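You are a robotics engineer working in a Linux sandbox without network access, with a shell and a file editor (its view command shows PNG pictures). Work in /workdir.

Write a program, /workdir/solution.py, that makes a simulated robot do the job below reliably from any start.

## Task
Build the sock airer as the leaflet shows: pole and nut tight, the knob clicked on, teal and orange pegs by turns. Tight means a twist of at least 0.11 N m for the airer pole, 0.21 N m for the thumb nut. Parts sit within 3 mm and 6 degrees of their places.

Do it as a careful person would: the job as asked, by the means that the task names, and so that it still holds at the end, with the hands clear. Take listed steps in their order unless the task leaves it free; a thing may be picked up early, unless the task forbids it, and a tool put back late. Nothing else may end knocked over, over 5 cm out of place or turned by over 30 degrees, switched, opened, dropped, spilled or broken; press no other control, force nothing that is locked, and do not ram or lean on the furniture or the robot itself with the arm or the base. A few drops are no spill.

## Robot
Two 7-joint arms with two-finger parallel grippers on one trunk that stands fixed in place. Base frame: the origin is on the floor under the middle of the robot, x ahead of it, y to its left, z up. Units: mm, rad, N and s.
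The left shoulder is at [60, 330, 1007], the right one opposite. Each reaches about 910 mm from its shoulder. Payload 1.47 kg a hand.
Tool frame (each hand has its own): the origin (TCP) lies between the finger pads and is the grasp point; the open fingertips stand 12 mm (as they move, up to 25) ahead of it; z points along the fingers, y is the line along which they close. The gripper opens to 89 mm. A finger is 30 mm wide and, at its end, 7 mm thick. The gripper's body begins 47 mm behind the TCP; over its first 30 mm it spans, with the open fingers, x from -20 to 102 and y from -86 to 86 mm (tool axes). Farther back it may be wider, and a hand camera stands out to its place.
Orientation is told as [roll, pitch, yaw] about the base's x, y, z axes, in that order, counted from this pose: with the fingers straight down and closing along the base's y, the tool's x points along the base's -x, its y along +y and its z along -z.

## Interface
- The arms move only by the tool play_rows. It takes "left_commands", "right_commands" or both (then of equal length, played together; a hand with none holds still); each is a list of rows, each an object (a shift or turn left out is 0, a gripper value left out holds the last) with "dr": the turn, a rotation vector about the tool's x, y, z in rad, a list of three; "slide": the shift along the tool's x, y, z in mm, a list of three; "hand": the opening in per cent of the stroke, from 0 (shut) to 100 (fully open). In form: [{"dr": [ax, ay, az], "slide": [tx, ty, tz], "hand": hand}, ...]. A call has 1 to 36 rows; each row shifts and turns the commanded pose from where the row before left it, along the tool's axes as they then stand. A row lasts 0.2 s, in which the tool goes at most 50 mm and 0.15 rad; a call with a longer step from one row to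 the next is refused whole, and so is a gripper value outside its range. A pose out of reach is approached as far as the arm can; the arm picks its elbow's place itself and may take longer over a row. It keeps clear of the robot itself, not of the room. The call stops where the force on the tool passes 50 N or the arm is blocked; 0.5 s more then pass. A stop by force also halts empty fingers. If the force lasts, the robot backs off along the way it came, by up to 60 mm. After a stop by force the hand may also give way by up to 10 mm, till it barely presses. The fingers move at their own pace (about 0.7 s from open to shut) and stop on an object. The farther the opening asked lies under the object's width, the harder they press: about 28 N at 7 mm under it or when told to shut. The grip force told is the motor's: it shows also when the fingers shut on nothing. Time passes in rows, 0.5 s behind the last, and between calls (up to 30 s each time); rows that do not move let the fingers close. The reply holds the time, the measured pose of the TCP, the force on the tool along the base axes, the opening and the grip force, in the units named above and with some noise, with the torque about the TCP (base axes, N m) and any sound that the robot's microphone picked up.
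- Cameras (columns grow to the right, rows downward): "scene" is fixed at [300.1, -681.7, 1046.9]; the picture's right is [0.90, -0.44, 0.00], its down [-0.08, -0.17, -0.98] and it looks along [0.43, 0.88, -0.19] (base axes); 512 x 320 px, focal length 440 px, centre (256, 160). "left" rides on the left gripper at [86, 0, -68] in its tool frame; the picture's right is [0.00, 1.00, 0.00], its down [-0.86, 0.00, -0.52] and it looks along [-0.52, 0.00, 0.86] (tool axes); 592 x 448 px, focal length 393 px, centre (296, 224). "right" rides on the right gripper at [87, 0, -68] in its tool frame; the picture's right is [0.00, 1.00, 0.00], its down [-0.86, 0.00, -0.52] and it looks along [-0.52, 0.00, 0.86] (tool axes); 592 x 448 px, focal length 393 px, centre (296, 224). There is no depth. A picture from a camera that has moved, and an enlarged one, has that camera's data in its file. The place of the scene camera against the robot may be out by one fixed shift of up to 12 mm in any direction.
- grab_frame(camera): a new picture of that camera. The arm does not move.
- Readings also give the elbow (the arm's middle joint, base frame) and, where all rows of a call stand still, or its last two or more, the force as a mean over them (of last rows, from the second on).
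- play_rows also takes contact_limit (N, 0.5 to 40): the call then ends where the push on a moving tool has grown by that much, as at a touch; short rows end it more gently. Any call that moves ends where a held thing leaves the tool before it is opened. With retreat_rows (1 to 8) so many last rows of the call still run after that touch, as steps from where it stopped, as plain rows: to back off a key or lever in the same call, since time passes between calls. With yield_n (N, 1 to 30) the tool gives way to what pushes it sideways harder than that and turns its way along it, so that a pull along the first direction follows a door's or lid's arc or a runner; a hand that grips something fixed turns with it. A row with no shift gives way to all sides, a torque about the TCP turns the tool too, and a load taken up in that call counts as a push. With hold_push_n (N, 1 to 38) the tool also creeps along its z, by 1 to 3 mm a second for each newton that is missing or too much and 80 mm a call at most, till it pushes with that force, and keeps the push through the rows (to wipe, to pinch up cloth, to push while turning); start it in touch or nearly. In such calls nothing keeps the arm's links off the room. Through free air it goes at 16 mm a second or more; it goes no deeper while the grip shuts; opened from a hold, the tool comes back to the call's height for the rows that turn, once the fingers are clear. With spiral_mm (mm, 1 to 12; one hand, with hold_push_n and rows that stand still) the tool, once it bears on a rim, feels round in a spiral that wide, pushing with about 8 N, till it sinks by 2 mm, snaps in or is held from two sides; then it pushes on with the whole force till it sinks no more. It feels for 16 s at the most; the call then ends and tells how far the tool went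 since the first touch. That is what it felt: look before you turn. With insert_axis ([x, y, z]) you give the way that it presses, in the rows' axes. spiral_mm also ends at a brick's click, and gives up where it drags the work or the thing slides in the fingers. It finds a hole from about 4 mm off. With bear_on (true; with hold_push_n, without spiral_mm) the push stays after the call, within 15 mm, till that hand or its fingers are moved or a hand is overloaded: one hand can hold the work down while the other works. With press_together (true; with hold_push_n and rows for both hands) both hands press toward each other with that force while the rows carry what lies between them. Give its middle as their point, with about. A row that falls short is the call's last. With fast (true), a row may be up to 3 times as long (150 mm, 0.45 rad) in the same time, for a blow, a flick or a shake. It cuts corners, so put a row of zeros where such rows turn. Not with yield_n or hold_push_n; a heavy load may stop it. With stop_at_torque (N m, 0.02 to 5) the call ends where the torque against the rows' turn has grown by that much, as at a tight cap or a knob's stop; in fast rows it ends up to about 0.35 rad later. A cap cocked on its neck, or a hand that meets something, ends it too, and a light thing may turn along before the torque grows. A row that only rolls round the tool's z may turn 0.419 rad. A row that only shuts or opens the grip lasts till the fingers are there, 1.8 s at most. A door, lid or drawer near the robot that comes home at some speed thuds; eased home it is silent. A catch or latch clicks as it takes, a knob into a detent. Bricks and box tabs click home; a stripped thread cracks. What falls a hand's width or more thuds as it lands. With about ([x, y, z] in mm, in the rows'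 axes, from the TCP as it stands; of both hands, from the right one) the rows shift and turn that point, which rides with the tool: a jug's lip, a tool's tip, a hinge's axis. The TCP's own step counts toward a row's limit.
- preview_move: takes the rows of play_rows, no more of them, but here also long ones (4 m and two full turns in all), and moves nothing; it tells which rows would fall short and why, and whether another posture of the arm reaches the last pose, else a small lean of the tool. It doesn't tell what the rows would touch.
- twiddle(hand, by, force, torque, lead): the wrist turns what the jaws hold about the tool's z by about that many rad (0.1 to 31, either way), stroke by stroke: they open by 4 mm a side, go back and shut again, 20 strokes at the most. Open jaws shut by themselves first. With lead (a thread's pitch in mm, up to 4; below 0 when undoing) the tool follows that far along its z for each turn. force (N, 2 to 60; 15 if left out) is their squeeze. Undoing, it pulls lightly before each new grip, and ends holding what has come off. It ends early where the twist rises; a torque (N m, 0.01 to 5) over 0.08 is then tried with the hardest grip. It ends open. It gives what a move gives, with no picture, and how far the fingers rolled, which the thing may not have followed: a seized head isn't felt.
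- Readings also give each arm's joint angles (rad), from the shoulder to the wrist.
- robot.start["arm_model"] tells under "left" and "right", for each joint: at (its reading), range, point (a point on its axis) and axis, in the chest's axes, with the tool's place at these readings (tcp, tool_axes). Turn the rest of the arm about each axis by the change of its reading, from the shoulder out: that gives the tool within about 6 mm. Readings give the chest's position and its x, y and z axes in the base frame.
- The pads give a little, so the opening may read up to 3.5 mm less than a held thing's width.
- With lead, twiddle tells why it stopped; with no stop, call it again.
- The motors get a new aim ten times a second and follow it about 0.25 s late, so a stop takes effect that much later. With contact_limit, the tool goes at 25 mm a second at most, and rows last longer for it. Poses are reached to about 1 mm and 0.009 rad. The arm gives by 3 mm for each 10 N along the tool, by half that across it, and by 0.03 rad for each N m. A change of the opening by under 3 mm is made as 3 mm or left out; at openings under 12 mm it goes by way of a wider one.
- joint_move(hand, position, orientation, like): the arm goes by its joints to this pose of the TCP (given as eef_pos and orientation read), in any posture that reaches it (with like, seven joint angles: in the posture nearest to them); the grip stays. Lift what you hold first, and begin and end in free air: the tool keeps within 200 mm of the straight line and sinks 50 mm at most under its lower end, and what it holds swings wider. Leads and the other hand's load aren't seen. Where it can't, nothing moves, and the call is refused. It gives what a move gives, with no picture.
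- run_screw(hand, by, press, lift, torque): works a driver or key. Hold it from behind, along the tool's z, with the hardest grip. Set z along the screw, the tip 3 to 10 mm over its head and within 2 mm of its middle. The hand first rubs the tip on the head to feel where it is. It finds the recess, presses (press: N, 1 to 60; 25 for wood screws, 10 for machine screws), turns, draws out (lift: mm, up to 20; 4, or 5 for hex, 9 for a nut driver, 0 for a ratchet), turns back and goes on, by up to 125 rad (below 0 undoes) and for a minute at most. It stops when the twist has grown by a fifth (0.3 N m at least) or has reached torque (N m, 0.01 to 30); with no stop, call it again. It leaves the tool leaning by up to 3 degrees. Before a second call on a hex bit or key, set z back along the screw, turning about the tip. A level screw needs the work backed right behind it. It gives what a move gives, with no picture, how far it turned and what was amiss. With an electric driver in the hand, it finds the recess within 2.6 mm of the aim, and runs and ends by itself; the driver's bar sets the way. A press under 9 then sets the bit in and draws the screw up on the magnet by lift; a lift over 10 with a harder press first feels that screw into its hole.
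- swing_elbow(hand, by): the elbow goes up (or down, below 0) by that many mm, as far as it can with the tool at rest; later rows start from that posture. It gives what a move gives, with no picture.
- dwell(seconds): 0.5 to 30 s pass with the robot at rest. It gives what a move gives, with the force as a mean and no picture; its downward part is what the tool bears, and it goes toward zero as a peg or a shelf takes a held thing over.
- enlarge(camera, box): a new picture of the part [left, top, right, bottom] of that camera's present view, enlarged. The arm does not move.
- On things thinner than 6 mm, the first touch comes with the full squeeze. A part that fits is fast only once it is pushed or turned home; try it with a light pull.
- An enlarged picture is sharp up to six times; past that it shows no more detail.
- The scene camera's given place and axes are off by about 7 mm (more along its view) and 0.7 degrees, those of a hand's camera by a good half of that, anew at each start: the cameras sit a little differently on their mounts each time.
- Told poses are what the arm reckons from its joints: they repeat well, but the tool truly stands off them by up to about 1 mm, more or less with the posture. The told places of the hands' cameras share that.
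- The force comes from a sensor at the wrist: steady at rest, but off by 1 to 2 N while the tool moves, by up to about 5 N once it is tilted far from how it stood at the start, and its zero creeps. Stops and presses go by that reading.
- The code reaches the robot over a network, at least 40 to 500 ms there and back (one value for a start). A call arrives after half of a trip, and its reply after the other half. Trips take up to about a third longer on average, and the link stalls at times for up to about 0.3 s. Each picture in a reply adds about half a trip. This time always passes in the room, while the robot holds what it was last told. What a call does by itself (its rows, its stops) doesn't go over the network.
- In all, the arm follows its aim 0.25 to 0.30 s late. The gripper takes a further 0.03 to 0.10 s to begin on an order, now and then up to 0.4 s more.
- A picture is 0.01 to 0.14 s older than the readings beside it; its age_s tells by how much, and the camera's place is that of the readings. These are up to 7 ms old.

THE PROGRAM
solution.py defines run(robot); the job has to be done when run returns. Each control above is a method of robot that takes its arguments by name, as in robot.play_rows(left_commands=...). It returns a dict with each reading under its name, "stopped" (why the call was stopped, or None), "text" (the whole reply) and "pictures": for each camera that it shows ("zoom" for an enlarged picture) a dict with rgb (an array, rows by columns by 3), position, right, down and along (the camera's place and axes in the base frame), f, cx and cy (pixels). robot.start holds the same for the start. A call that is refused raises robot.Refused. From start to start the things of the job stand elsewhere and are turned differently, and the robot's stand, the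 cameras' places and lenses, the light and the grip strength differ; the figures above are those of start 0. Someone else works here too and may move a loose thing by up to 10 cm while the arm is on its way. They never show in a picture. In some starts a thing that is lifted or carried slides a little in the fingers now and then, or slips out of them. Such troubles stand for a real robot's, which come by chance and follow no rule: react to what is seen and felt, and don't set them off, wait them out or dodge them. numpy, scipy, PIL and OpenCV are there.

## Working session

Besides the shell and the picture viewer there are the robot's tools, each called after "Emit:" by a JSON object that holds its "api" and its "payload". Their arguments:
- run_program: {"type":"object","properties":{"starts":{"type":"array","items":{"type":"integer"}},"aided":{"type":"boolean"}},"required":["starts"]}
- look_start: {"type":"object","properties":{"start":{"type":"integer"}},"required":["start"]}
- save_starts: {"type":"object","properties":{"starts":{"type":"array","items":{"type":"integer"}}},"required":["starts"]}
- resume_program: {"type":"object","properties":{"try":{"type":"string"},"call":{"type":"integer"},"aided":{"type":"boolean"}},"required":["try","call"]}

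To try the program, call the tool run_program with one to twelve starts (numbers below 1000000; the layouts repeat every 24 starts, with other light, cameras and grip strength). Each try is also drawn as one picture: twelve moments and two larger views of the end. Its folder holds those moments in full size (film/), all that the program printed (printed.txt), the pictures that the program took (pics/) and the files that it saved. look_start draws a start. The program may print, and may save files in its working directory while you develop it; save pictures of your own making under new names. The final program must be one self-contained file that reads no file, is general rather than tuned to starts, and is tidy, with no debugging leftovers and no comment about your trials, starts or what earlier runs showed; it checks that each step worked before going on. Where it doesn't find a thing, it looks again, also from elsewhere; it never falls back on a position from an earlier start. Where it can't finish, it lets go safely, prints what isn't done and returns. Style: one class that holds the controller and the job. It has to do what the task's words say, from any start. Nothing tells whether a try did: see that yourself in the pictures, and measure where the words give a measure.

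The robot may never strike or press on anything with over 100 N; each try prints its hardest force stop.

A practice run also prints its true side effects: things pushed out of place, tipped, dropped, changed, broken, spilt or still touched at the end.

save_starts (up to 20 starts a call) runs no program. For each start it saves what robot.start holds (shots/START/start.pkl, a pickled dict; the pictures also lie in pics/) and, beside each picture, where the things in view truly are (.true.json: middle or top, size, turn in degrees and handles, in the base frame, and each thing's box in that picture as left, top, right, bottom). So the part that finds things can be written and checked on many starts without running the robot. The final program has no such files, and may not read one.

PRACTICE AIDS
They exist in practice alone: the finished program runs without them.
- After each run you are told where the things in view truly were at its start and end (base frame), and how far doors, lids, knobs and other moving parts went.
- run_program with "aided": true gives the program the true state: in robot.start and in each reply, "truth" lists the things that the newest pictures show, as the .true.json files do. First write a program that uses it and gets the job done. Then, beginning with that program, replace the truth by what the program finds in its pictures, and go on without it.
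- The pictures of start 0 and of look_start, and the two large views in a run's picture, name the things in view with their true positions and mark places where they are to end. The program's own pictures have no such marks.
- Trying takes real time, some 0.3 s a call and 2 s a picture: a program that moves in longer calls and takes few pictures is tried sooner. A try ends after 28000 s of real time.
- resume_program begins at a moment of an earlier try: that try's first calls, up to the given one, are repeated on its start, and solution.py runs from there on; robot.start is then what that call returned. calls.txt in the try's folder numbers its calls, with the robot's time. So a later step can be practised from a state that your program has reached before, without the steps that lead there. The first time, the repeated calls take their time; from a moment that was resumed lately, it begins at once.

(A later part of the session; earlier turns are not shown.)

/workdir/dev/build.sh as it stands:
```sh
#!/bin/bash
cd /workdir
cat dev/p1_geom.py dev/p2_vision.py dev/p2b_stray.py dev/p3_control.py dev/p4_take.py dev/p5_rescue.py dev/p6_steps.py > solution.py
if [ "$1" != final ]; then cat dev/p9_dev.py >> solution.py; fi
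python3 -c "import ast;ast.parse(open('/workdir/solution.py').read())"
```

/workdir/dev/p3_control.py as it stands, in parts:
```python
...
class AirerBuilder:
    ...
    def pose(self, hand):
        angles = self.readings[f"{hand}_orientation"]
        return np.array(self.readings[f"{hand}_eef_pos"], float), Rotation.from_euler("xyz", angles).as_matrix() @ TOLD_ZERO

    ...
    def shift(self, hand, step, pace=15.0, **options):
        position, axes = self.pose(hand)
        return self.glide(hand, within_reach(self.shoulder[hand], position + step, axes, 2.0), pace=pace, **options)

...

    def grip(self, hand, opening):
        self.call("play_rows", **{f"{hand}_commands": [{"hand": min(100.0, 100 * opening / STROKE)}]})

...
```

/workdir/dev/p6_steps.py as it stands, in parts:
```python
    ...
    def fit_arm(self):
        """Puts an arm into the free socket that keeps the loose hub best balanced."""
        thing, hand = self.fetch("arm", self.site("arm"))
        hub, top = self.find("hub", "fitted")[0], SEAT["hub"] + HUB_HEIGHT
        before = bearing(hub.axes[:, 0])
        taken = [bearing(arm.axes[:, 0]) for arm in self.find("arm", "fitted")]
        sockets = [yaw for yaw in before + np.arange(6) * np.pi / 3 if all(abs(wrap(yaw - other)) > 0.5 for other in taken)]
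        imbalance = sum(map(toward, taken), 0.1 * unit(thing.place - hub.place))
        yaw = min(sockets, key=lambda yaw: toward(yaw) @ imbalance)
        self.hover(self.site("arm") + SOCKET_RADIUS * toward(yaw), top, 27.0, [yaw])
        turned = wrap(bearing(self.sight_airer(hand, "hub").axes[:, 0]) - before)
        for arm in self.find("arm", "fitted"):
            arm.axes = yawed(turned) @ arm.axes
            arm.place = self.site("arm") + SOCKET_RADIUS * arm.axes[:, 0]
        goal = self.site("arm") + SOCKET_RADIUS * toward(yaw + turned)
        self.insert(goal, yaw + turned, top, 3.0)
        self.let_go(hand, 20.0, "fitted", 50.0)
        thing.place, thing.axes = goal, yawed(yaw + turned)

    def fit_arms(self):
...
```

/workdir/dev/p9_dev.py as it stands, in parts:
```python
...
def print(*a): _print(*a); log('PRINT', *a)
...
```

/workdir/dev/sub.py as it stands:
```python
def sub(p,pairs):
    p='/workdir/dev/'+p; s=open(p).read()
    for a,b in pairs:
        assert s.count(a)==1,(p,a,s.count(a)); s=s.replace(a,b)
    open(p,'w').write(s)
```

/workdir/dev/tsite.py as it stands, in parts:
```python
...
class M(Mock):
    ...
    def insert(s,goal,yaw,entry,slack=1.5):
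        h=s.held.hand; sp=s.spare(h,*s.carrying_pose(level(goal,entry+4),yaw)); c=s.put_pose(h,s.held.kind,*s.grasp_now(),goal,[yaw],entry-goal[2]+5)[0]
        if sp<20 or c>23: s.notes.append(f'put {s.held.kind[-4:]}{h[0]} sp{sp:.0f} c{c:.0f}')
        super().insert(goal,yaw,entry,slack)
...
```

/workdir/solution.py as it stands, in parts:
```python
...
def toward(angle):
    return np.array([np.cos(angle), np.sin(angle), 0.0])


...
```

Emit:
{"api": "resume_program", "payload": {"try": "064_start362", "call": 295, "aided": true}}

```text
start 362: the program ran to its end; ended at 1045 s after 17 calls; force stops 0; side effects: none; picture: runs/072_start362/film.png
truly, at the start (base frame, mm): airer foot middle [762.0, 229.0, 756.0], turned -56.0 degrees; bearing bush middle [825.0, -53.0, 753.0], turned -75.0 degrees; airer hub middle [618.0, 45.0, 752.0], turned -58.0 degrees; airer arm middle [547.0, 449.0, 762.0], turned -90.0 degrees; dolly peg middle [678.0, -131.0, 781.0], turned -80.0 degrees; airer arm middle [588.0, 449.0, 762.0], turned -90.0 degrees; dolly peg middle [685.0, -170.0, 781.0], turned -80.0 degrees; airer arm middle [630.0, 449.0, 762.0], turned -90.0 degrees; dolly peg middle [692.0, -210.0, 781.0], turned -80.0 degrees; airer arm middle [672.0, 448.0, 762.0], turned -90.0 degrees; dolly peg middle [717.0, -124.0, 781.0], turned -80.0 degrees; airer arm middle [714.0, 448.0, 762.0], turned -90.0 degrees; dolly peg middle [724.0, -163.0, 781.0], turned -80.0 degrees; airer arm middle [756.0, 448.0, 762.0], turned -90.0 degrees; dolly peg middle [731.0, -202.0, 781.0], turned -80.0 degrees; clamp disc middle [809.0, 10.0, 753.0], turned -75.0 degrees
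truly, at the end (base frame, mm): airer foot middle [661.0, 190.0, 756.0], turned -61.0 degrees; airer hub middle [662.0, 189.0, 885.0], turned -42.0 degrees; airer arm middle [729.0, 211.0, 895.0], turned 18.0 degrees; dolly peg middle [678.0, -131.0, 781.0], turned -80.0 degrees; airer arm middle [609.0, 237.0, 895.0], turned 138.0 degrees; dolly peg middle [685.0, -170.0, 781.0], turned -80.0 degrees; airer arm middle [676.0, 258.0, 895.0], turned 78.0 degrees; dolly peg middle [692.0, -210.0, 781.0], turned -80.0 degrees; airer arm middle [647.0, 120.0, 894.0], turned -102.0 degrees; dolly peg middle [717.0, -124.0, 781.0], turned -80.0 degrees; airer arm middle [714.0, 142.0, 894.0], turned -42.0 degrees; dolly peg middle [724.0, -163.0, 781.0], turned -80.0 degrees; airer arm middle [594.0, 167.0, 894.0], turned -162.0 degrees; dolly peg middle [731.0, -202.0, 781.0], turned -80.0 degrees; clamp disc middle [661.0, 190.0, 914.0], turned -87.0 degrees; airer pole middle [661.0, 190.0, 851.0], turned -49.0 degrees
start [540.0, -501.0, 1080.0] [-0.0, 0.1, 2.74] [0.33, 0.03, -0.68, 1.72, 0.01, 1.3, 0.05] [117.0, -345.0, 1299.0]
10.0
-1.29 1.8
pushed -162:910/2 -102:910/2 -42:910/2 18:910/2 78:909/2 138:910/2 [(' hub', 662.0, 189.0, 0), ('disc', 661.0, 190.0, 0), ('pole', 661.0, 190.0, 0)]
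   ['fingers rolled: 3.683', 'stopped: the twist at the wrist rose to the torque asked for'] 1.401
tight -162:910/0 -102:909/0 -42:910/1 18:911/1 78:911/1 138:910/1 [(' hub', 662.0, 189.0, 0), ('disc', 661.0, 190.0, 0), ('pole', 661.0, 190.0, 0)]
```

```bash
cd /workdir/dev; python - <<'E'
exec(open('/workdir/dev/sub.py').read())
sub('p3_control.py',[('''    def grip(self, hand, opening):''','''    def nudge(self, hand, way, distance):
        """Goes a distance that is shorter than the play of the joints, by asking for more and more of it."""
        start = self.pose(hand)[0]
        for extra in np.arange(0.0, 1.7, 0.4):
            rest = distance - (self.pose(hand)[0] - start) @ way
            if rest < 0.15:
                return
            self.shift(hand, (rest + extra) * way, still=2)

    def grip(self, hand, opening):''')])
sub('p6_steps.py',[('''        """Puts an arm into the free socket that keeps the loose hub best balanced."""
''','''        """Puts an arm into the free socket that keeps the loose hub best balanced.

        An odd arm tips the hub off the pole's middle, where the nut would clamp it unevenly; the next one pushes it back.
        """
'''),
('''        self.insert(goal, yaw + turned, top, 3.0)
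''','''        self.insert(goal, yaw + turned, top, 3.0)
        if len(taken) % 2:
            self.nudge(hand, -toward(yaw + turned), 0.9)
''')])
E
cd ..; timeout 280 python dev/tsite.py 14 20; dev/build.sh final; mkdir -p bak11; cp solution.py dev/p[0-9]*.py bak11/; tail -2 solution.py
```

```text
14 [660 190] lrrrllllllrrlrrlllr cpu52 hover[718 108]
20 [660 200] lrrlllllllrllrlllll cpu47 hover[719 119]
{'oot': 0.01, 'ole': 0.13, 'ush': 0.71, 'hub': 0.96, 'arm': 5.99, 'isc': 0.94, 'nut': 1.75, 'nob': 1.76, 'peg': 8.32}
def run(robot):
    AirerBuilder(robot).build()
```

Emit:
{"api": "run_program", "payload": {"starts": [372,373,374,375,376,377,378,379,380,381,382,383]}}

```text
start 372: the program ran to its end; ended at 1759 s after 632 calls; force stops 0; side effects: none; picture: runs/073_start372/film.png
truly, at the start (base frame, mm): airer foot middle [718.0, 215.0, 756.0], turned -124.0 degrees; bearing bush middle [819.0, -117.0, 753.0], turned -111.0 degrees; airer hub middle [659.0, 29.0, 752.0], turned -63.0 degrees; airer arm middle [538.0, 482.0, 762.0], turned -85.0 degrees; dolly peg middle [663.0, -144.0, 781.0], turned -98.0 degrees; airer arm middle [580.0, 486.0, 762.0], turned -85.0 degrees; dolly peg middle [657.0, -183.0, 781.0], turned -98.0 degrees; airer arm middle [622.0, 490.0, 762.0], turned -85.0 degrees; dolly peg middle [651.0, -223.0, 781.0], turned -98.0 degrees; airer arm middle [664.0, 493.0, 762.0], turned -85.0 degrees; dolly peg middle [702.0, -149.0, 781.0], turned -98.0 degrees; airer arm middle [705.0, 497.0, 762.0], turned -85.0 degrees; dolly peg middle [697.0, -189.0, 781.0], turned -98.0 degrees; airer arm middle [747.0, 501.0, 762.0], turned -85.0 degrees; dolly peg middle [691.0, -228.0, 781.0], turned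 -98.0 degrees; clamp disc middle [842.0, -57.0, 753.0], turned -111.0 degrees
truly, at the end (base frame, mm): airer foot middle [661.0, 189.0, 756.0], turned -127.0 degrees; bearing bush middle [661.0, 189.0, 868.0], turned -128.0 degrees; airer hub middle [661.0, 188.0, 885.0], turned -43.0 degrees; airer arm middle [729.0, 207.0, 894.0], turned 15.0 degrees; dolly peg middle [578.0, 267.0, 889.0], turned -58.0 degrees; airer arm middle [712.0, 139.0, 894.0], turned -44.0 degrees; dolly peg middle [689.0, 300.0, 889.0], turned -33.0 degrees; airer arm middle [645.0, 120.0, 894.0], turned -103.0 degrees; dolly peg middle [634.0, 76.0, 889.0], turned -49.0 degrees; airer arm middle [678.0, 257.0, 894.0], turned 76.0 degrees; dolly peg middle [744.0, 108.0, 889.0], turned -39.0 degrees; airer arm middle [610.0, 237.0, 894.0], turned 136.0 degrees; dolly peg middle [772.0, 218.0, 889.0], turned -68.0 degrees; airer arm middle [594.0, 168.0, 894.0], turned -164.0 degrees; dolly peg middle [551.0, 156.0, 889.0], turned -37.0 degrees; clamp disc middle [661.0, 189.0, 914.0], turned -127.0 degrees
Setback while trying to fit the pegs: the orange peg slipped out of the fingers.
The sock airer is built.

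start 373: the program ran to its end; ended at 1320 s after 474 calls; force stops 0; side effects: none; picture: runs/073_start373/film.png
truly, at the start (base frame, mm): airer foot middle [702.0, 182.0, 756.0], turned -123.0 degrees; bearing bush middle [829.0, -117.0, 753.0], turned -114.0 degrees; airer hub middle [622.0, 20.0, 752.0], turned -98.0 degrees; airer arm middle [577.0, 402.0, 762.0], turned -70.0 degrees; dolly peg middle [631.0, -133.0, 781.0], turned -94.0 degrees; airer arm middle [616.0, 416.0, 762.0], turned -70.0 degrees; dolly peg middle [628.0, -173.0, 781.0], turned -94.0 degrees; airer arm middle [656.0, 431.0, 762.0], turned -70.0 degrees; dolly peg middle [626.0, -213.0, 781.0], turned -94.0 degrees; airer arm middle [695.0, 445.0, 762.0], turned -70.0 degrees; dolly peg middle [671.0, -136.0, 781.0], turned -94.0 degrees; airer arm middle [735.0, 459.0, 762.0], turned -70.0 degrees; dolly peg middle [668.0, -176.0, 781.0], turned -94.0 degrees; airer arm middle [774.0, 474.0, 762.0], turned -70.0 degrees; dolly peg middle [666.0, -216.0, 781.0], turned -94.0 degrees; clamp disc middle [855.0, -58.0, 753.0], turned -114.0 degrees
truly, at the end (base frame, mm): airer foot middle [661.0, 189.0, 756.0], turned -120.0 degrees; airer hub middle [661.0, 189.0, 885.0], turned -99.0 degrees; airer arm middle [716.0, 145.0, 894.0], turned -38.0 degrees; dolly peg middle [767.0, 230.0, 891.0], turned -71.0 degrees; airer arm middle [606.0, 233.0, 895.0], turned 141.0 degrees; dolly peg middle [751.0, 117.0, 889.0], turned -43.0 degrees; airer arm middle [650.0, 119.0, 894.0], turned -99.0 degrees; dolly peg middle [643.0, 75.0, 889.0], turned -55.0 degrees; airer arm middle [672.0, 258.0, 896.0], turned 81.0 degrees; dolly peg middle [679.0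, 302.0, 892.0], turned -67.0 degrees; airer arm middle [595.0, 163.0, 894.0], turned -159.0 degrees; dolly peg middle [572.0, 260.0, 890.0], turned -78.0 degrees; airer arm middle [726.0, 214.0, 895.0], turned 21.0 degrees; dolly peg middle [554.0, 148.0, 889.0], turned -70.0 degrees; clamp disc middle [660.0, 189.0, 914.0], turned -112.0 degrees; thumb nut middle [661.0, 189.0, 926.0], turned -124.0 degrees
The sock airer is built.

start 374: the program ran to its end; ended at 1290 s after 465 calls; force stops 0; side effects: none; picture: runs/073_start374/film.png
truly, at the start (base frame, mm): airer foot middle [727.0, 210.0, 756.0], turned -92.0 degrees; bearing bush middle [839.0, -75.0, 753.0], turned -65.0 degrees; airer hub middle [697.0, 60.0, 752.0], turned -77.0 degrees; airer arm middle [541.0, 406.0, 762.0], turned -89.0 degrees; dolly peg middle [685.0, -135.0, 781.0], turned -120.0 degrees; airer arm middle [583.0, 406.0, 762.0], turned -89.0 degrees; dolly peg middle [665.0, -170.0, 781.0], turned -120.0 degrees; airer arm middle [625.0, 407.0, 762.0], turned -89.0 degrees; dolly peg middle [645.0, -205.0, 781.0], turned -120.0 degrees; airer arm middle [667.0, 407.0, 762.0], turned -89.0 degrees; dolly peg middle [719.0, -155.0, 781.0], turned -120.0 degrees; airer arm middle [709.0, 408.0, 762.0], turned -89.0 degrees; dolly peg middle [699.0, -190.0, 781.0], turned -120.0 degrees; airer arm middle [751.0, 408.0, 762.0], turned -89.0 degrees; dolly peg middle [679.0, -225.0, 781.0], turned -120.0 degrees; clamp disc middle [812.0, -16.0, 753.0], turned -65.0 degrees
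truly, at the end (base frame, mm): airer foot middle [660.0, 190.0, 756.0], turned -94.0 degrees; airer hub middle [660.0, 189.0, 885.0], turned -42.0 degrees; airer arm middle [728.0, 210.0, 894.0], turned 17.0 degrees; dolly peg middle [576.0, 266.0, 888.0], turned -82.0 degrees; airer arm middle [609.0, 237.0, 894.0], turned 137.0 degrees; dolly peg middle [685.0, 302.0, 889.0], turned -110.0 degrees; airer arm middle [676.0, 258.0, 894.0], turned 77.0 degrees; dolly peg middle [636.0, 77.0, 889.0], turned -140.0 degrees; airer arm middle [645.0, 120.0, 894.0], turned -102.0 degrees; dolly peg middle [745.0, 111.0, 889.0], turned -100.0 degrees; airer arm middle [712.0, 141.0, 894.0], turned -43.0 degrees; dolly peg middle [770.0, 224.0, 889.0], turned -81.0 degrees; airer arm middle [594.0, 168.0, 894.0], turned -162.0 degrees; dolly peg middle [552.0, 155.0, 889.0], turned -76.0 degrees; clamp disc middle [661.0, 190.0, 914.0], turned -76.0 degrees; airer pole middle [660.0, 190.0, 851.0], turned -36.0 degrees
The sock airer is built.

start 375: the program ran to its end; ended at 1297 s after 473 calls; force stops 0; side effects: none; picture: runs/073_start375/film.png
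truly, at the start (base frame, mm): airer foot middle [744.0, 175.0, 756.0], turned -73.0 degrees; bearing bush middle [794.0, -44.0, 753.0], turned -78.0 degrees; airer hub middle [649.0, 30.0, 752.0], turned -102.0 degrees; airer arm middle [576.0, 514.0, 762.0], turned -97.0 degrees; dolly peg middle [645.0, -141.0, 781.0], turned -99.0 degrees; airer arm middle [618.0, 509.0, 762.0], turned -97.0 degrees; dolly peg middle [639.0, -181.0, 781.0], turned -99.0 degrees; airer arm middle [659.0, 504.0, 762.0], turned -97.0 degrees; dolly peg middle [632.0, -220.0, 781.0], turned -99.0 degrees; airer arm middle [701.0, 499.0, 762.0], turned -97.0 degrees; dolly peg middle [685.0, -148.0, 781.0], turned -99.0 degrees; airer arm middle [743.0, 494.0, 762.0], turned -97.0 degrees; dolly peg middle [678.0, -187.0, 781.0], turned -99.0 degrees; airer arm middle [784.0, 488.0, 762.0], turned -97.0 degrees; dolly peg middle [672.0, -226.0, 781.0], turned -99.0 degrees; clamp disc middle [781.0, 20.0, 753.0], turned -78.0 degrees
truly, at the end (base frame, mm): airer foot middle [661.0, 190.0, 756.0], turned -73.0 degrees; airer hub middle [661.0, 189.0, 885.0], turned -101.0 degrees; airer arm middle [608.0, 235.0, 895.0], turned 139.0 degrees; dolly peg middle [574.0, 265.0, 890.0], turned -85.0 degrees; airer arm middle [728.0, 212.0, 895.0], turned 19.0 degrees; dolly peg middle [684.0, 302.0, 890.0], turned -26.0 degrees; airer arm middle [675.0, 258.0, 895.0], turned 78.0 degrees; dolly peg middle [639.0, 76.0, 889.0], turned -53.0 degrees; airer arm middle [648.0, 120.0, 894.0], turned -101.0 degrees; dolly peg middle [748.0, 114.0, 889.0], turned -96.0 degrees; airer arm middle [596.0, 164.0, 894.0], turned -158.0 degrees; dolly peg middle [769.0, 227.0, 890.0], turned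 -61.0 degrees; airer arm middle [714.0, 143.0, 894.0], turned -41.0 degrees; dolly peg middle [554.0, 147.0, 889.0], turned -73.0 degrees; clamp disc middle [661.0, 189.0, 914.0], turned -83.0 degrees; airer pole middle [661.0, 190.0, 851.0], turned -54.0 degrees
The sock airer is built.

start 376: the program ran to its end; ended at 1273 s after 449 calls; force stops 0; side effects: none; picture: runs/073_start376/film.png
truly, at the start (base frame, mm): airer foot middle [716.0, 181.0, 756.0], turned -95.0 degrees; bearing bush middle [843.0, -65.0, 753.0], turned -93.0 degrees; airer hub middle [634.0, 24.0, 752.0], turned -101.0 degrees; airer arm middle [555.0, 412.0, 762.0], turned -107.0 degrees; dolly peg middle [638.0, -91.0, 781.0], turned -91.0 degrees; airer arm middle [595.0, 400.0, 762.0], turned -107.0 degrees; dolly peg middle [638.0, -131.0, 781.0], turned -91.0 degrees; airer arm middle [635.0, 387.0, 762.0], turned -107.0 degrees; dolly peg middle [637.0, -171.0, 781.0], turned -91.0 degrees; airer arm middle [675.0, 374.0, 762.0], turned -107.0 degrees; dolly peg middle [678.0, -91.0, 781.0], turned -91.0 degrees; airer arm middle [715.0, 362.0, 762.0], turned -107.0 degrees; dolly peg middle [678.0, -131.0, 781.0], turned -91.0 degrees; airer arm middle [755.0, 349.0, 762.0], turned -107.0 degrees; dolly peg middle [677.0, -171.0, 781.0], turned -91.0 degrees; clamp disc middle [846.0, 0.0, 753.0], turned -93.0 degrees
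truly, at the end (base frame, mm): airer foot middle [660.0, 178.0, 756.0], turned -96.0 degrees; airer hub middle [660.0, 178.0, 885.0], turned -101.0 degrees; airer arm middle [727.0, 201.0, 894.0], turned 19.0 degrees; dolly peg middle [769.0, 216.0, 889.0], turned -81.0 degrees; airer arm middle [594.0, 155.0, 894.0], turned -161.0 degrees; dolly peg middle [748.0, 103.0, 889.0], turned -44.0 degrees; airer arm middle [608.0, 224.0, 894.0], turned 138.0 degrees; dolly peg middle [639.0, 65.0, 889.0], turned -48.0 degrees; airer arm middle [714.0, 132.0, 894.0], turned -41.0 degrees; dolly peg middle [682.0, 291.0, 889.0], turned -68.0 degrees; airer arm middle [647.0, 109.0, 894.0], turned -101.0 degrees; dolly peg middle [575.0, 253.0, 888.0], turned -54.0 degrees; airer arm middle [674.0, 247.0, 894.0], turned 79.0 degrees; dolly peg middle [552.0, 140.0, 889.0], turned -70.0 degrees; clamp disc middle [660.0, 178.0, 914.0], turned -80.0 degrees; airer pole middle [660.0, 178.0, 851.0], turned -66.0 degrees
The sock airer is built.

start 377: the program ran to its end; ended at 1780 s after 589 calls; force stops 0; side effects: none; picture: runs/073_start377/film.png
truly, at the start (base frame, mm): airer foot middle [687.0, 214.0, 756.0], turned -114.0 degrees; bearing bush middle [817.0, -126.0, 753.0], turned -85.0 degrees; airer hub middle [671.0, 23.0, 752.0], turned -79.0 degrees; airer arm middle [576.0, 559.0, 762.0], turned -118.0 degrees; dolly peg middle [664.0, -104.0, 781.0], turned -64.0 degrees; airer arm middle [613.0, 540.0, 762.0], turned -118.0 degrees; dolly peg middle [682.0, -140.0, 781.0], turned -64.0 degrees; airer arm middle [650.0, 520.0, 762.0], turned -118.0 degrees; dolly peg middle [699.0, -176.0, 781.0], turned -64.0 degrees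; airer arm middle [687.0, 501.0, 762.0], turned -118.0 degrees; dolly peg middle [700.0, -87.0, 781.0], turned -64.0 degrees; airer arm middle [725.0, 481.0, 762.0], turned -118.0 degrees; dolly peg middle [718.0, -123.0, 781.0], turned -64.0 degrees; airer arm middle [762.0, 462.0, 762.0], turned -118.0 degrees; dolly peg middle [735.0, -159.0, 781.0], turned -64.0 degrees; clamp disc middle [812.0, -61.0, 753.0], turned -85.0 degrees
truly, at the end (base frame, mm): airer foot middle [660.0, 190.0, 756.0], turned -117.0 degrees; airer hub middle [660.0, 190.0, 885.0], turned -42.0 degrees; airer arm middle [728.0, 211.0, 894.0], turned 18.0 degrees; dolly peg middle [576.0, 266.0, 888.0], turned -26.0 degrees; airer arm middle [594.0, 168.0, 895.0], turned -162.0 degrees; dolly peg middle [746.0, 113.0, 890.0], turned -45.0 degrees; airer arm middle [609.0, 237.0, 894.0], turned 138.0 degrees; dolly peg middle [637.0, 78.0, 889.0], turned -49.0 degrees; airer arm middle [713.0, 142.0, 895.0], turned -42.0 degrees; dolly peg middle [684.0, 302.0, 889.0], turned -59.0 degrees; airer arm middle [675.0, 258.0, 894.0], turned 78.0 degrees; dolly peg middle [770.0, 226.0, 889.0], turned -29.0 degrees; airer arm middle [646.0, 121.0, 894.0], turned -102.0 degrees; dolly peg middle [552.0, 154.0, 890.0], turned -42.0 degrees; clamp disc middle [660.0, 190.0, 914.0], turned -63.0 degrees; airer pole middle [660.0, 190.0, 851.0], turned -53.0 degrees
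Setback while trying to fit the arms: the arm slipped out of the fingers.
The sock airer is built.

start 378: the program ran to its end; ended at 1383 s after 451 calls; force stops 0; side effects: none; picture: runs/073_start378/film.png
truly, at the start (base frame, mm): airer foot middle [735.0, 196.0, 756.0], turned -101.0 degrees; bearing bush middle [838.0, -17.0, 753.0], turned -54.0 degrees; airer hub middle [667.0, -46.0, 752.0], turned -64.0 degrees; airer arm middle [531.0, 455.0, 762.0], turned -100.0 degrees; dolly peg middle [665.0, -134.0, 781.0], turned -89.0 degrees; airer arm middle [572.0, 448.0, 762.0], turned -100.0 degrees; dolly peg middle [665.0, -174.0, 781.0], turned -89.0 degrees; airer arm middle [614.0, 441.0, 762.0], turned -100.0 degrees; dolly peg middle [666.0, -214.0, 781.0], turned -89.0 degrees; airer arm middle [655.0, 434.0, 762.0], turned -100.0 degrees; dolly peg middle [705.0, -134.0, 781.0], turned -89.0 degrees; airer arm middle [696.0, 426.0, 762.0], turned -100.0 degrees; dolly peg middle [705.0, -174.0, 781.0], turned -89.0 degrees; airer arm middle [738.0, 419.0, 762.0], turned -100.0 degrees; dolly peg middle [706.0, -214.0, 781.0], turned -89.0 degrees; clamp disc middle [800.0, 35.0, 753.0], turned -54.0 degrees
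truly, at the end (base frame, mm): airer foot middle [660.0, 191.0, 756.0], turned -103.0 degrees; airer hub middle [660.0, 190.0, 885.0], turned -41.0 degrees; airer arm middle [727.0, 213.0, 894.0], turned 19.0 degrees; dolly peg middle [574.0, 265.0, 889.0], turned -50.0 degrees; airer arm middle [594.0, 167.0, 894.0], turned -161.0 degrees; dolly peg middle [682.0, 303.0, 889.0], turned -25.0 degrees; airer arm middle [607.0, 236.0, 894.0], turned 139.0 degrees; dolly peg middle [638.0, 78.0, 889.0], turned -54.0 degrees; airer arm middle [714.0, 144.0, 894.0], turned -41.0 degrees; dolly peg middle [748.0, 115.0, 889.0], turned -97.0 degrees; airer arm middle [647.0, 121.0, 894.0], turned -101.0 degrees; dolly peg middle [770.0, 228.0, 889.0], turned -59.0 degrees; airer arm middle [674.0, 259.0, 894.0], turned 79.0 degrees; dolly peg middle [552.0, 153.0, 889.0], turned -72.0 degrees; clamp disc middle [660.0, 191.0, 914.0], turned -75.0 degrees; airer pole middle [660.0, 191.0, 851.0], turned -31.0 degrees
The sock airer is built.

start 379: the program ran to its end; ended at 1374 s after 478 calls; force stops 0; side effects: none; picture: runs/073_start379/film.png
truly, at the start (base frame, mm): airer foot middle [719.0, 216.0, 756.0], turned -108.0 degrees; bearing bush middle [839.0, -104.0, 753.0], turned -55.0 degrees; airer hub middle [597.0, 68.0, 752.0], turned -100.0 degrees; airer arm middle [581.0, 414.0, 762.0], turned -74.0 degrees; dolly peg middle [672.0, -141.0, 781.0], turned -102.0 degrees; airer arm middle [622.0, 426.0, 762.0], turned -74.0 degrees; dolly peg middle [664.0, -180.0, 781.0], turned -102.0 degrees; airer arm middle [662.0, 437.0, 762.0], turned -74.0 degrees; dolly peg middle [655.0, -219.0, 781.0], turned -102.0 degrees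; airer arm middle [703.0, 448.0, 762.0], turned -74.0 degrees; dolly peg middle [711.0, -149.0, 781.0], turned -102.0 degrees; airer arm middle [743.0, 460.0, 762.0], turned -74.0 degrees; dolly peg middle [703.0, -188.0, 781.0], turned -102.0 degrees; airer arm middle [784.0, 471.0, 762.0], turned -74.0 degrees; dolly peg middle [695.0, -228.0, 781.0], turned -102.0 degrees; clamp disc middle [802.0, -51.0, 753.0], turned -55.0 degrees
truly, at the end (base frame, mm): airer foot middle [661.0, 190.0, 756.0], turned -111.0 degrees; airer hub middle [662.0, 189.0, 885.0], turned -104.0 degrees; airer arm middle [679.0, 257.0, 895.0], turned 75.0 degrees; dolly peg middle [633.0, 79.0, 889.0], turned -127.0 degrees; airer arm middle [644.0, 121.0, 894.0], turned -104.0 degrees; dolly peg middle [745.0, 108.0, 890.0], turned -79.0 degrees; airer arm middle [712.0, 140.0, 895.0], turned -45.0 degrees; dolly peg middle [772.0, 220.0, 889.0], turned -77.0 degrees; airer arm middle [612.0, 238.0, 894.0], turned 136.0 degrees; dolly peg middle [552.0, 158.0, 889.0], turned -103.0 degrees; airer arm middle [594.0, 170.0, 894.0], turned -164.0 degrees; dolly peg middle [580.0, 269.0, 888.0], turned -57.0 degrees; airer arm middle [730.0, 208.0, 894.0], turned 15.0 degrees; dolly peg middle [691.0, 300.0, 890.0], turned -55.0 degrees; clamp disc middle [661.0, 189.0, 914.0], turned -62.0 degrees; airer pole middle [661.0, 190.0, 851.0], turned -27.0 degrees
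The sock airer is built.

start 380: the program ran to its end; ended at 1329 s after 457 calls; force stops 0; side effects: none; picture: runs/073_start380/film.png
truly, at the start (base frame, mm): airer foot middle [740.0, 206.0, 756.0], turned -119.0 degrees; bearing bush middle [803.0, -27.0, 753.0], turned -70.0 degrees; airer hub middle [685.0, 22.0, 752.0], turned -95.0 degrees; airer arm middle [593.0, 393.0, 762.0], turned -74.0 degrees; dolly peg middle [628.0, -92.0, 781.0], turned -71.0 degrees; airer arm middle [633.0, 404.0, 762.0], turned -74.0 degrees; dolly peg middle [641.0, -130.0, 781.0], turned -71.0 degrees; airer arm middle [674.0, 415.0, 762.0], turned -74.0 degrees; dolly peg middle [654.0, -167.0, 781.0], turned -71.0 degrees; airer arm middle [714.0, 427.0, 762.0], turned -74.0 degrees; dolly peg middle [666.0, -79.0, 781.0], turned -71.0 degrees; airer arm middle [754.0, 438.0, 762.0], turned -74.0 degrees; dolly peg middle [679.0, -116.0, 781.0], turned -71.0 degrees; airer arm middle [795.0, 449.0, 762.0], turned -74.0 degrees; dolly peg middle [692.0, -154.0, 781.0], turned -71.0 degrees; clamp disc middle [782.0, 34.0, 753.0], turned -70.0 degrees
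truly, at the end (base frame, mm): airer foot middle [660.0, 201.0, 756.0], turned -119.0 degrees; airer hub middle [659.0, 200.0, 885.0], turned -103.0 degrees; airer arm middle [711.0, 152.0, 894.0], turned -43.0 degrees; dolly peg middle [576.0, 279.0, 889.0], turned -31.0 degrees; airer arm middle [608.0, 248.0, 894.0], turned 137.0 degrees; dolly peg middle [550.0, 166.0, 891.0], turned -36.0 degrees; airer arm middle [644.0, 132.0, 894.0], turned -103.0 degrees; dolly peg middle [634.0, 89.0, 889.0], turned -60.0 degrees; airer arm middle [675.0, 269.0, 895.0], turned 77.0 degrees; dolly peg middle [684.0, 312.0, 890.0], turned -64.0 degrees; airer arm middle [592.0, 180.0, 895.0], turned -163.0 degrees; dolly peg middle [769.0, 235.0, 889.0], turned -25.0 degrees; airer arm middle [727.0, 221.0, 894.0], turned 17.0 degrees; dolly peg middle [744.0, 122.0, 889.0], turned -50.0 degrees; clamp disc middle [660.0, 201.0, 914.0], turned -84.0 degrees; airer pole middle [660.0, 201.0, 851.0], turned -47.0 degrees
The sock airer is built.

start 381: the program ran to its end; ended at 1354 s after 494 calls; force stops 0; side effects: none; picture: runs/073_start381/film.png
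truly, at the start (base frame, mm): airer foot middle [692.0, 192.0, 756.0], turned -60.0 degrees; bearing bush middle [806.0, -111.0, 753.0], turned -74.0 degrees; airer hub middle [631.0, 28.0, 752.0], turned -117.0 degrees; airer arm middle [594.0, 473.0, 762.0], turned -99.0 degrees; dolly peg middle [652.0, -124.0, 781.0], turned -101.0 degrees; airer arm middle [635.0, 466.0, 762.0], turned -99.0 degrees; dolly peg middle [644.0, -163.0, 781.0], turned -101.0 degrees; airer arm middle [677.0, 460.0, 762.0], turned -99.0 degrees; dolly peg middle [637.0, -203.0, 781.0], turned -101.0 degrees; airer arm middle [718.0, 454.0, 762.0], turned -99.0 degrees; dolly peg middle [691.0, -132.0, 781.0], turned -101.0 degrees; airer arm middle [760.0, 447.0, 762.0], turned -99.0 degrees; dolly peg middle [684.0, -171.0, 781.0], turned -101.0 degrees; airer arm middle [801.0, 441.0, 762.0], turned -99.0 degrees; dolly peg middle [676.0, -210.0, 781.0], turned -101.0 degrees; clamp disc middle [788.0, -49.0, 753.0], turned -74.0 degrees
truly, at the end (base frame, mm): airer foot middle [661.0, 189.0, 756.0], turned -59.0 degrees; airer hub middle [662.0, 189.0, 885.0], turned -104.0 degrees; airer arm middle [611.0, 238.0, 894.0], turned 136.0 degrees; dolly peg middle [635.0, 77.0, 889.0], turned -93.0 degrees; airer arm middle [729.0, 209.0, 894.0], turned 16.0 degrees; dolly peg middle [745.0, 108.0, 889.0], turned -104.0 degrees; airer arm middle [679.0, 257.0, 894.0], turned 76.0 degrees; dolly peg middle [772.0, 221.0, 889.0], turned -84.0 degrees; airer arm middle [645.0, 121.0, 894.0], turned -104.0 degrees; dolly peg middle [552.0, 156.0, 889.0], turned -101.0 degrees; airer arm middle [594.0, 169.0, 894.0], turned -163.0 degrees; dolly peg middle [580.0, 269.0, 888.0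], turned -60.0 degrees; airer arm middle [713.0, 140.0, 894.0], turned -44.0 degrees; dolly peg middle [689.0, 300.0, 889.0], turned -36.0 degrees; clamp disc middle [661.0, 189.0, 914.0], turned -83.0 degrees; airer pole middle [661.0, 189.0, 851.0], turned -44.0 degrees
Setback while trying to place the foot: the foot slipped out of the fingers.
The sock airer is built.

start 382: the program ran to its end; ended at 1465 s after 478 calls; force stops 0; side effects: none; picture: runs/073_start382/film.png
truly, at the start (base frame, mm): airer foot middle [709.0, 177.0, 756.0], turned -97.0 degrees; bearing bush middle [809.0, -106.0, 753.0], turned -82.0 degrees; airer hub middle [614.0, 0.0, 752.0], turned -100.0 degrees; airer arm middle [544.0, 374.0, 762.0], turned -76.0 degrees; dolly peg middle [687.0, -82.0, 781.0], turned -123.0 degrees; airer arm middle [585.0, 384.0, 762.0], turned -76.0 degrees; dolly peg middle [665.0, -115.0, 781.0], turned -123.0 degrees; airer arm middle [626.0, 394.0, 762.0], turned -76.0 degrees; dolly peg middle [643.0, -149.0, 781.0], turned -123.0 degrees; airer arm middle [667.0, 404.0, 762.0], turned -76.0 degrees; dolly peg middle [720.0, -104.0, 781.0], turned -123.0 degrees; airer arm middle [708.0, 414.0, 762.0], turned -76.0 degrees; dolly peg middle [699.0, -137.0, 781.0], turned -123.0 degrees; airer arm middle [748.0, 424.0, 762.0], turned -76.0 degrees; dolly peg middle [677.0, -171.0, 781.0], turned -123.0 degrees; clamp disc middle [800.0, -42.0, 753.0], turned -82.0 degrees
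truly, at the end (base frame, mm): airer foot middle [661.0, 189.0, 756.0], turned -97.0 degrees; airer hub middle [661.0, 189.0, 885.0], turned -104.0 degrees; airer arm middle [610.0, 238.0, 894.0], turned 136.0 degrees; dolly peg middle [772.0, 221.0, 889.0], turned -99.0 degrees; airer arm middle [677.0, 257.0, 895.0], turned 77.0 degrees; dolly peg middle [743.0, 109.0, 889.0], turned -130.0 degrees; airer arm middle [644.0, 121.0, 894.0], turned -104.0 degrees; dolly peg middle [634.0, 78.0, 889.0], turned -114.0 degrees; airer arm middle [711.0, 140.0, 894.0], turned -44.0 degrees; dolly peg middle [687.0, 300.0, 890.0], turned -92.0 degrees; airer arm middle [593.0, 169.0, 896.0], turned -164.0 degrees; dolly peg middle [578.0, 268.0, 889.0], turned -94.0 degrees; airer arm middle [729.0, 209.0, 894.0], turned 16.0 degrees; dolly peg middle [551.0, 157.0, 892.0], turned -131.0 degrees; clamp disc middle [661.0, 189.0, 914.0], turned -61.0 degrees; airer pole middle [661.0, 189.0, 851.0], turned -53.0 degrees
The sock airer is built.

start 383: the program ran to its end; ended at 1685 s after 585 calls; force stops 0; side effects: none; picture: runs/073_start383/film.png
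truly, at the start (base frame, mm): airer foot middle [741.0, 209.0, 756.0], turned -77.0 degrees; bearing bush middle [815.0, -43.0, 753.0], turned -68.0 degrees; airer hub middle [681.0, 34.0, 752.0], turned -74.0 degrees; airer arm middle [591.0, 383.0, 762.0], turned -72.0 degrees; dolly peg middle [637.0, -91.0, 781.0], turned -86.0 degrees; airer arm middle [631.0, 396.0, 762.0], turned -72.0 degrees; dolly peg middle [640.0, -131.0, 781.0], turned -86.0 degrees; airer arm middle [671.0, 409.0, 762.0], turned -72.0 degrees; dolly peg middle [643.0, -171.0, 781.0], turned -86.0 degrees; airer arm middle [711.0, 422.0, 762.0], turned -72.0 degrees; dolly peg middle [677.0, -89.0, 781.0], turned -86.0 degrees; airer arm middle [751.0, 435.0, 762.0], turned -72.0 degrees; dolly peg middle [680.0, -128.0, 781.0], turned -86.0 degrees; airer arm middle [791.0, 448.0, 762.0], turned -72.0 degrees; dolly peg middle [682.0, -168.0, 781.0], turned -86.0 degrees; clamp disc middle [791.0, 17.0, 753.0], turned -68.0 degrees
truly, at the end (base frame, mm): airer foot middle [661.0, 201.0, 756.0], turned -80.0 degrees; airer hub middle [660.0, 201.0, 885.0], turned -40.0 degrees; airer arm middle [714.0, 156.0, 894.0], turned -40.0 degrees; dolly peg middle [573.0, 275.0, 888.0], turned -47.0 degrees; airer arm middle [607.0, 247.0, 894.0], turned 139.0 degrees; dolly peg middle [680.0, 314.0, 890.0], turned -31.0 degrees; airer arm middle [648.0, 132.0, 894.0], turned -100.0 degrees; dolly peg middle [640.0, 87.0, 889.0], turned -51.0 degrees; airer arm middle [673.0, 270.0, 894.0], turned 80.0 degrees; dolly peg middle [749.0, 127.0, 889.0], turned -103.0 degrees; airer arm middle [594.0, 177.0, 895.0], turned -160.0 degrees; dolly peg middle [768.0, 240.0, 889.0], turned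 -57.0 degrees; airer arm middle [727.0, 225.0, 894.0], turned 20.0 degrees; dolly peg middle [552.0, 163.0, 890.0], turned 52.0 degrees; clamp disc middle [661.0, 201.0, 914.0], turned -76.0 degrees; airer pole middle [661.0, 201.0, 851.0], turned -42.0 degrees
Setback while trying to fit the pegs: the orange peg slipped out of the fingers.
The sock airer is built.
```

```bash
cd /workdir && cmp solution.py bak11/solution.py && echo same && wc -l solution.py && ls -d runs/073_* && ls runs/073_*372*/ runs/073_*372*/film
```

```text
same
1994 solution.py
runs/073_start372
runs/073_start373
runs/073_start374
runs/073_start375
runs/073_start376
runs/073_start377
runs/073_start378
runs/073_start379
runs/073_start380
runs/073_start381
runs/073_start382
runs/073_start383
runs/073_start372/:
calls.txt
film
film.png
pics
printed.txt
solution.py

runs/073_start372/film:
00_0s.png
01_44s.png
02_89s.png
03_141s.png
04_210s.png
05_373s.png
06_526s.png
07_739s.png
08_1103s.png
09_1293s.png
10_1514s.png
11_1759s.png
```

```bash
cd /workdir && cmp solution.py runs/073_start372/solution.py && echo identical && python3 - <<'E'
import glob
from PIL import Image, ImageDraw
ds=sorted(glob.glob('runs/073_start*'))
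ims=[]
for d in ds:
    f=sorted(glob.glob(d+'/film/*.png'))[-1]
    im=Image.open(f).convert('RGB'); print(d,im.size, Image.open(d+'/film.png').size)
    im=im.resize((640,400)); ImageDraw.Draw(im).text((5,5),d[-3:],fill=(255,0,0)); ims.append(im)
M=Image.new('RGB',(640*3,400*4))
for i,im in enumerate(ims): M.paste(im,((i%3)*640,(i//3)*400))
M.save('/tmp/end073.png')
E
for d in runs/073_start*; do echo "== $d"; tail -n 4 $d/printed.txt; done
```

```text
identical
runs/073_start372 (640, 400) (1280, 1000)
runs/073_start373 (640, 400) (1280, 1000)
runs/073_start374 (640, 400) (1280, 1000)
runs/073_start375 (640, 400) (1280, 1000)
runs/073_start376 (640, 400) (1280, 1000)
runs/073_start377 (640, 400) (1280, 1000)
runs/073_start378 (640, 400) (1280, 1000)
runs/073_start379 (640, 400) (1280, 1000)
runs/073_start380 (640, 400) (1280, 1000)
runs/073_start381 (640, 400) (1280, 1000)
runs/073_start382 (640, 400) (1280, 1000)
runs/073_start383 (640, 400) (1280, 1000)
== runs/073_start372
Setback while trying to fit the pegs: the orange peg slipped out of the fingers.
The sock airer is built.
== runs/073_start373
The sock airer is built.
== runs/073_start374
The sock airer is built.
== runs/073_start375
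The sock airer is built.
== runs/073_start376
The sock airer is built.
== runs/073_start377
Setback while trying to fit the arms: the arm slipped out of the fingers.
The sock airer is built.
== runs/073_start378
The sock airer is built.
== runs/073_start379
The sock airer is built.
== runs/073_start380
The sock airer is built.
== runs/073_start381
Setback while trying to place the foot: the foot slipped out of the fingers.
The sock airer is built.
== runs/073_start382
The sock airer is built.
== runs/073_start383
Setback while trying to fit the pegs: the orange peg slipped out of the fingers.
The sock airer is built.
```

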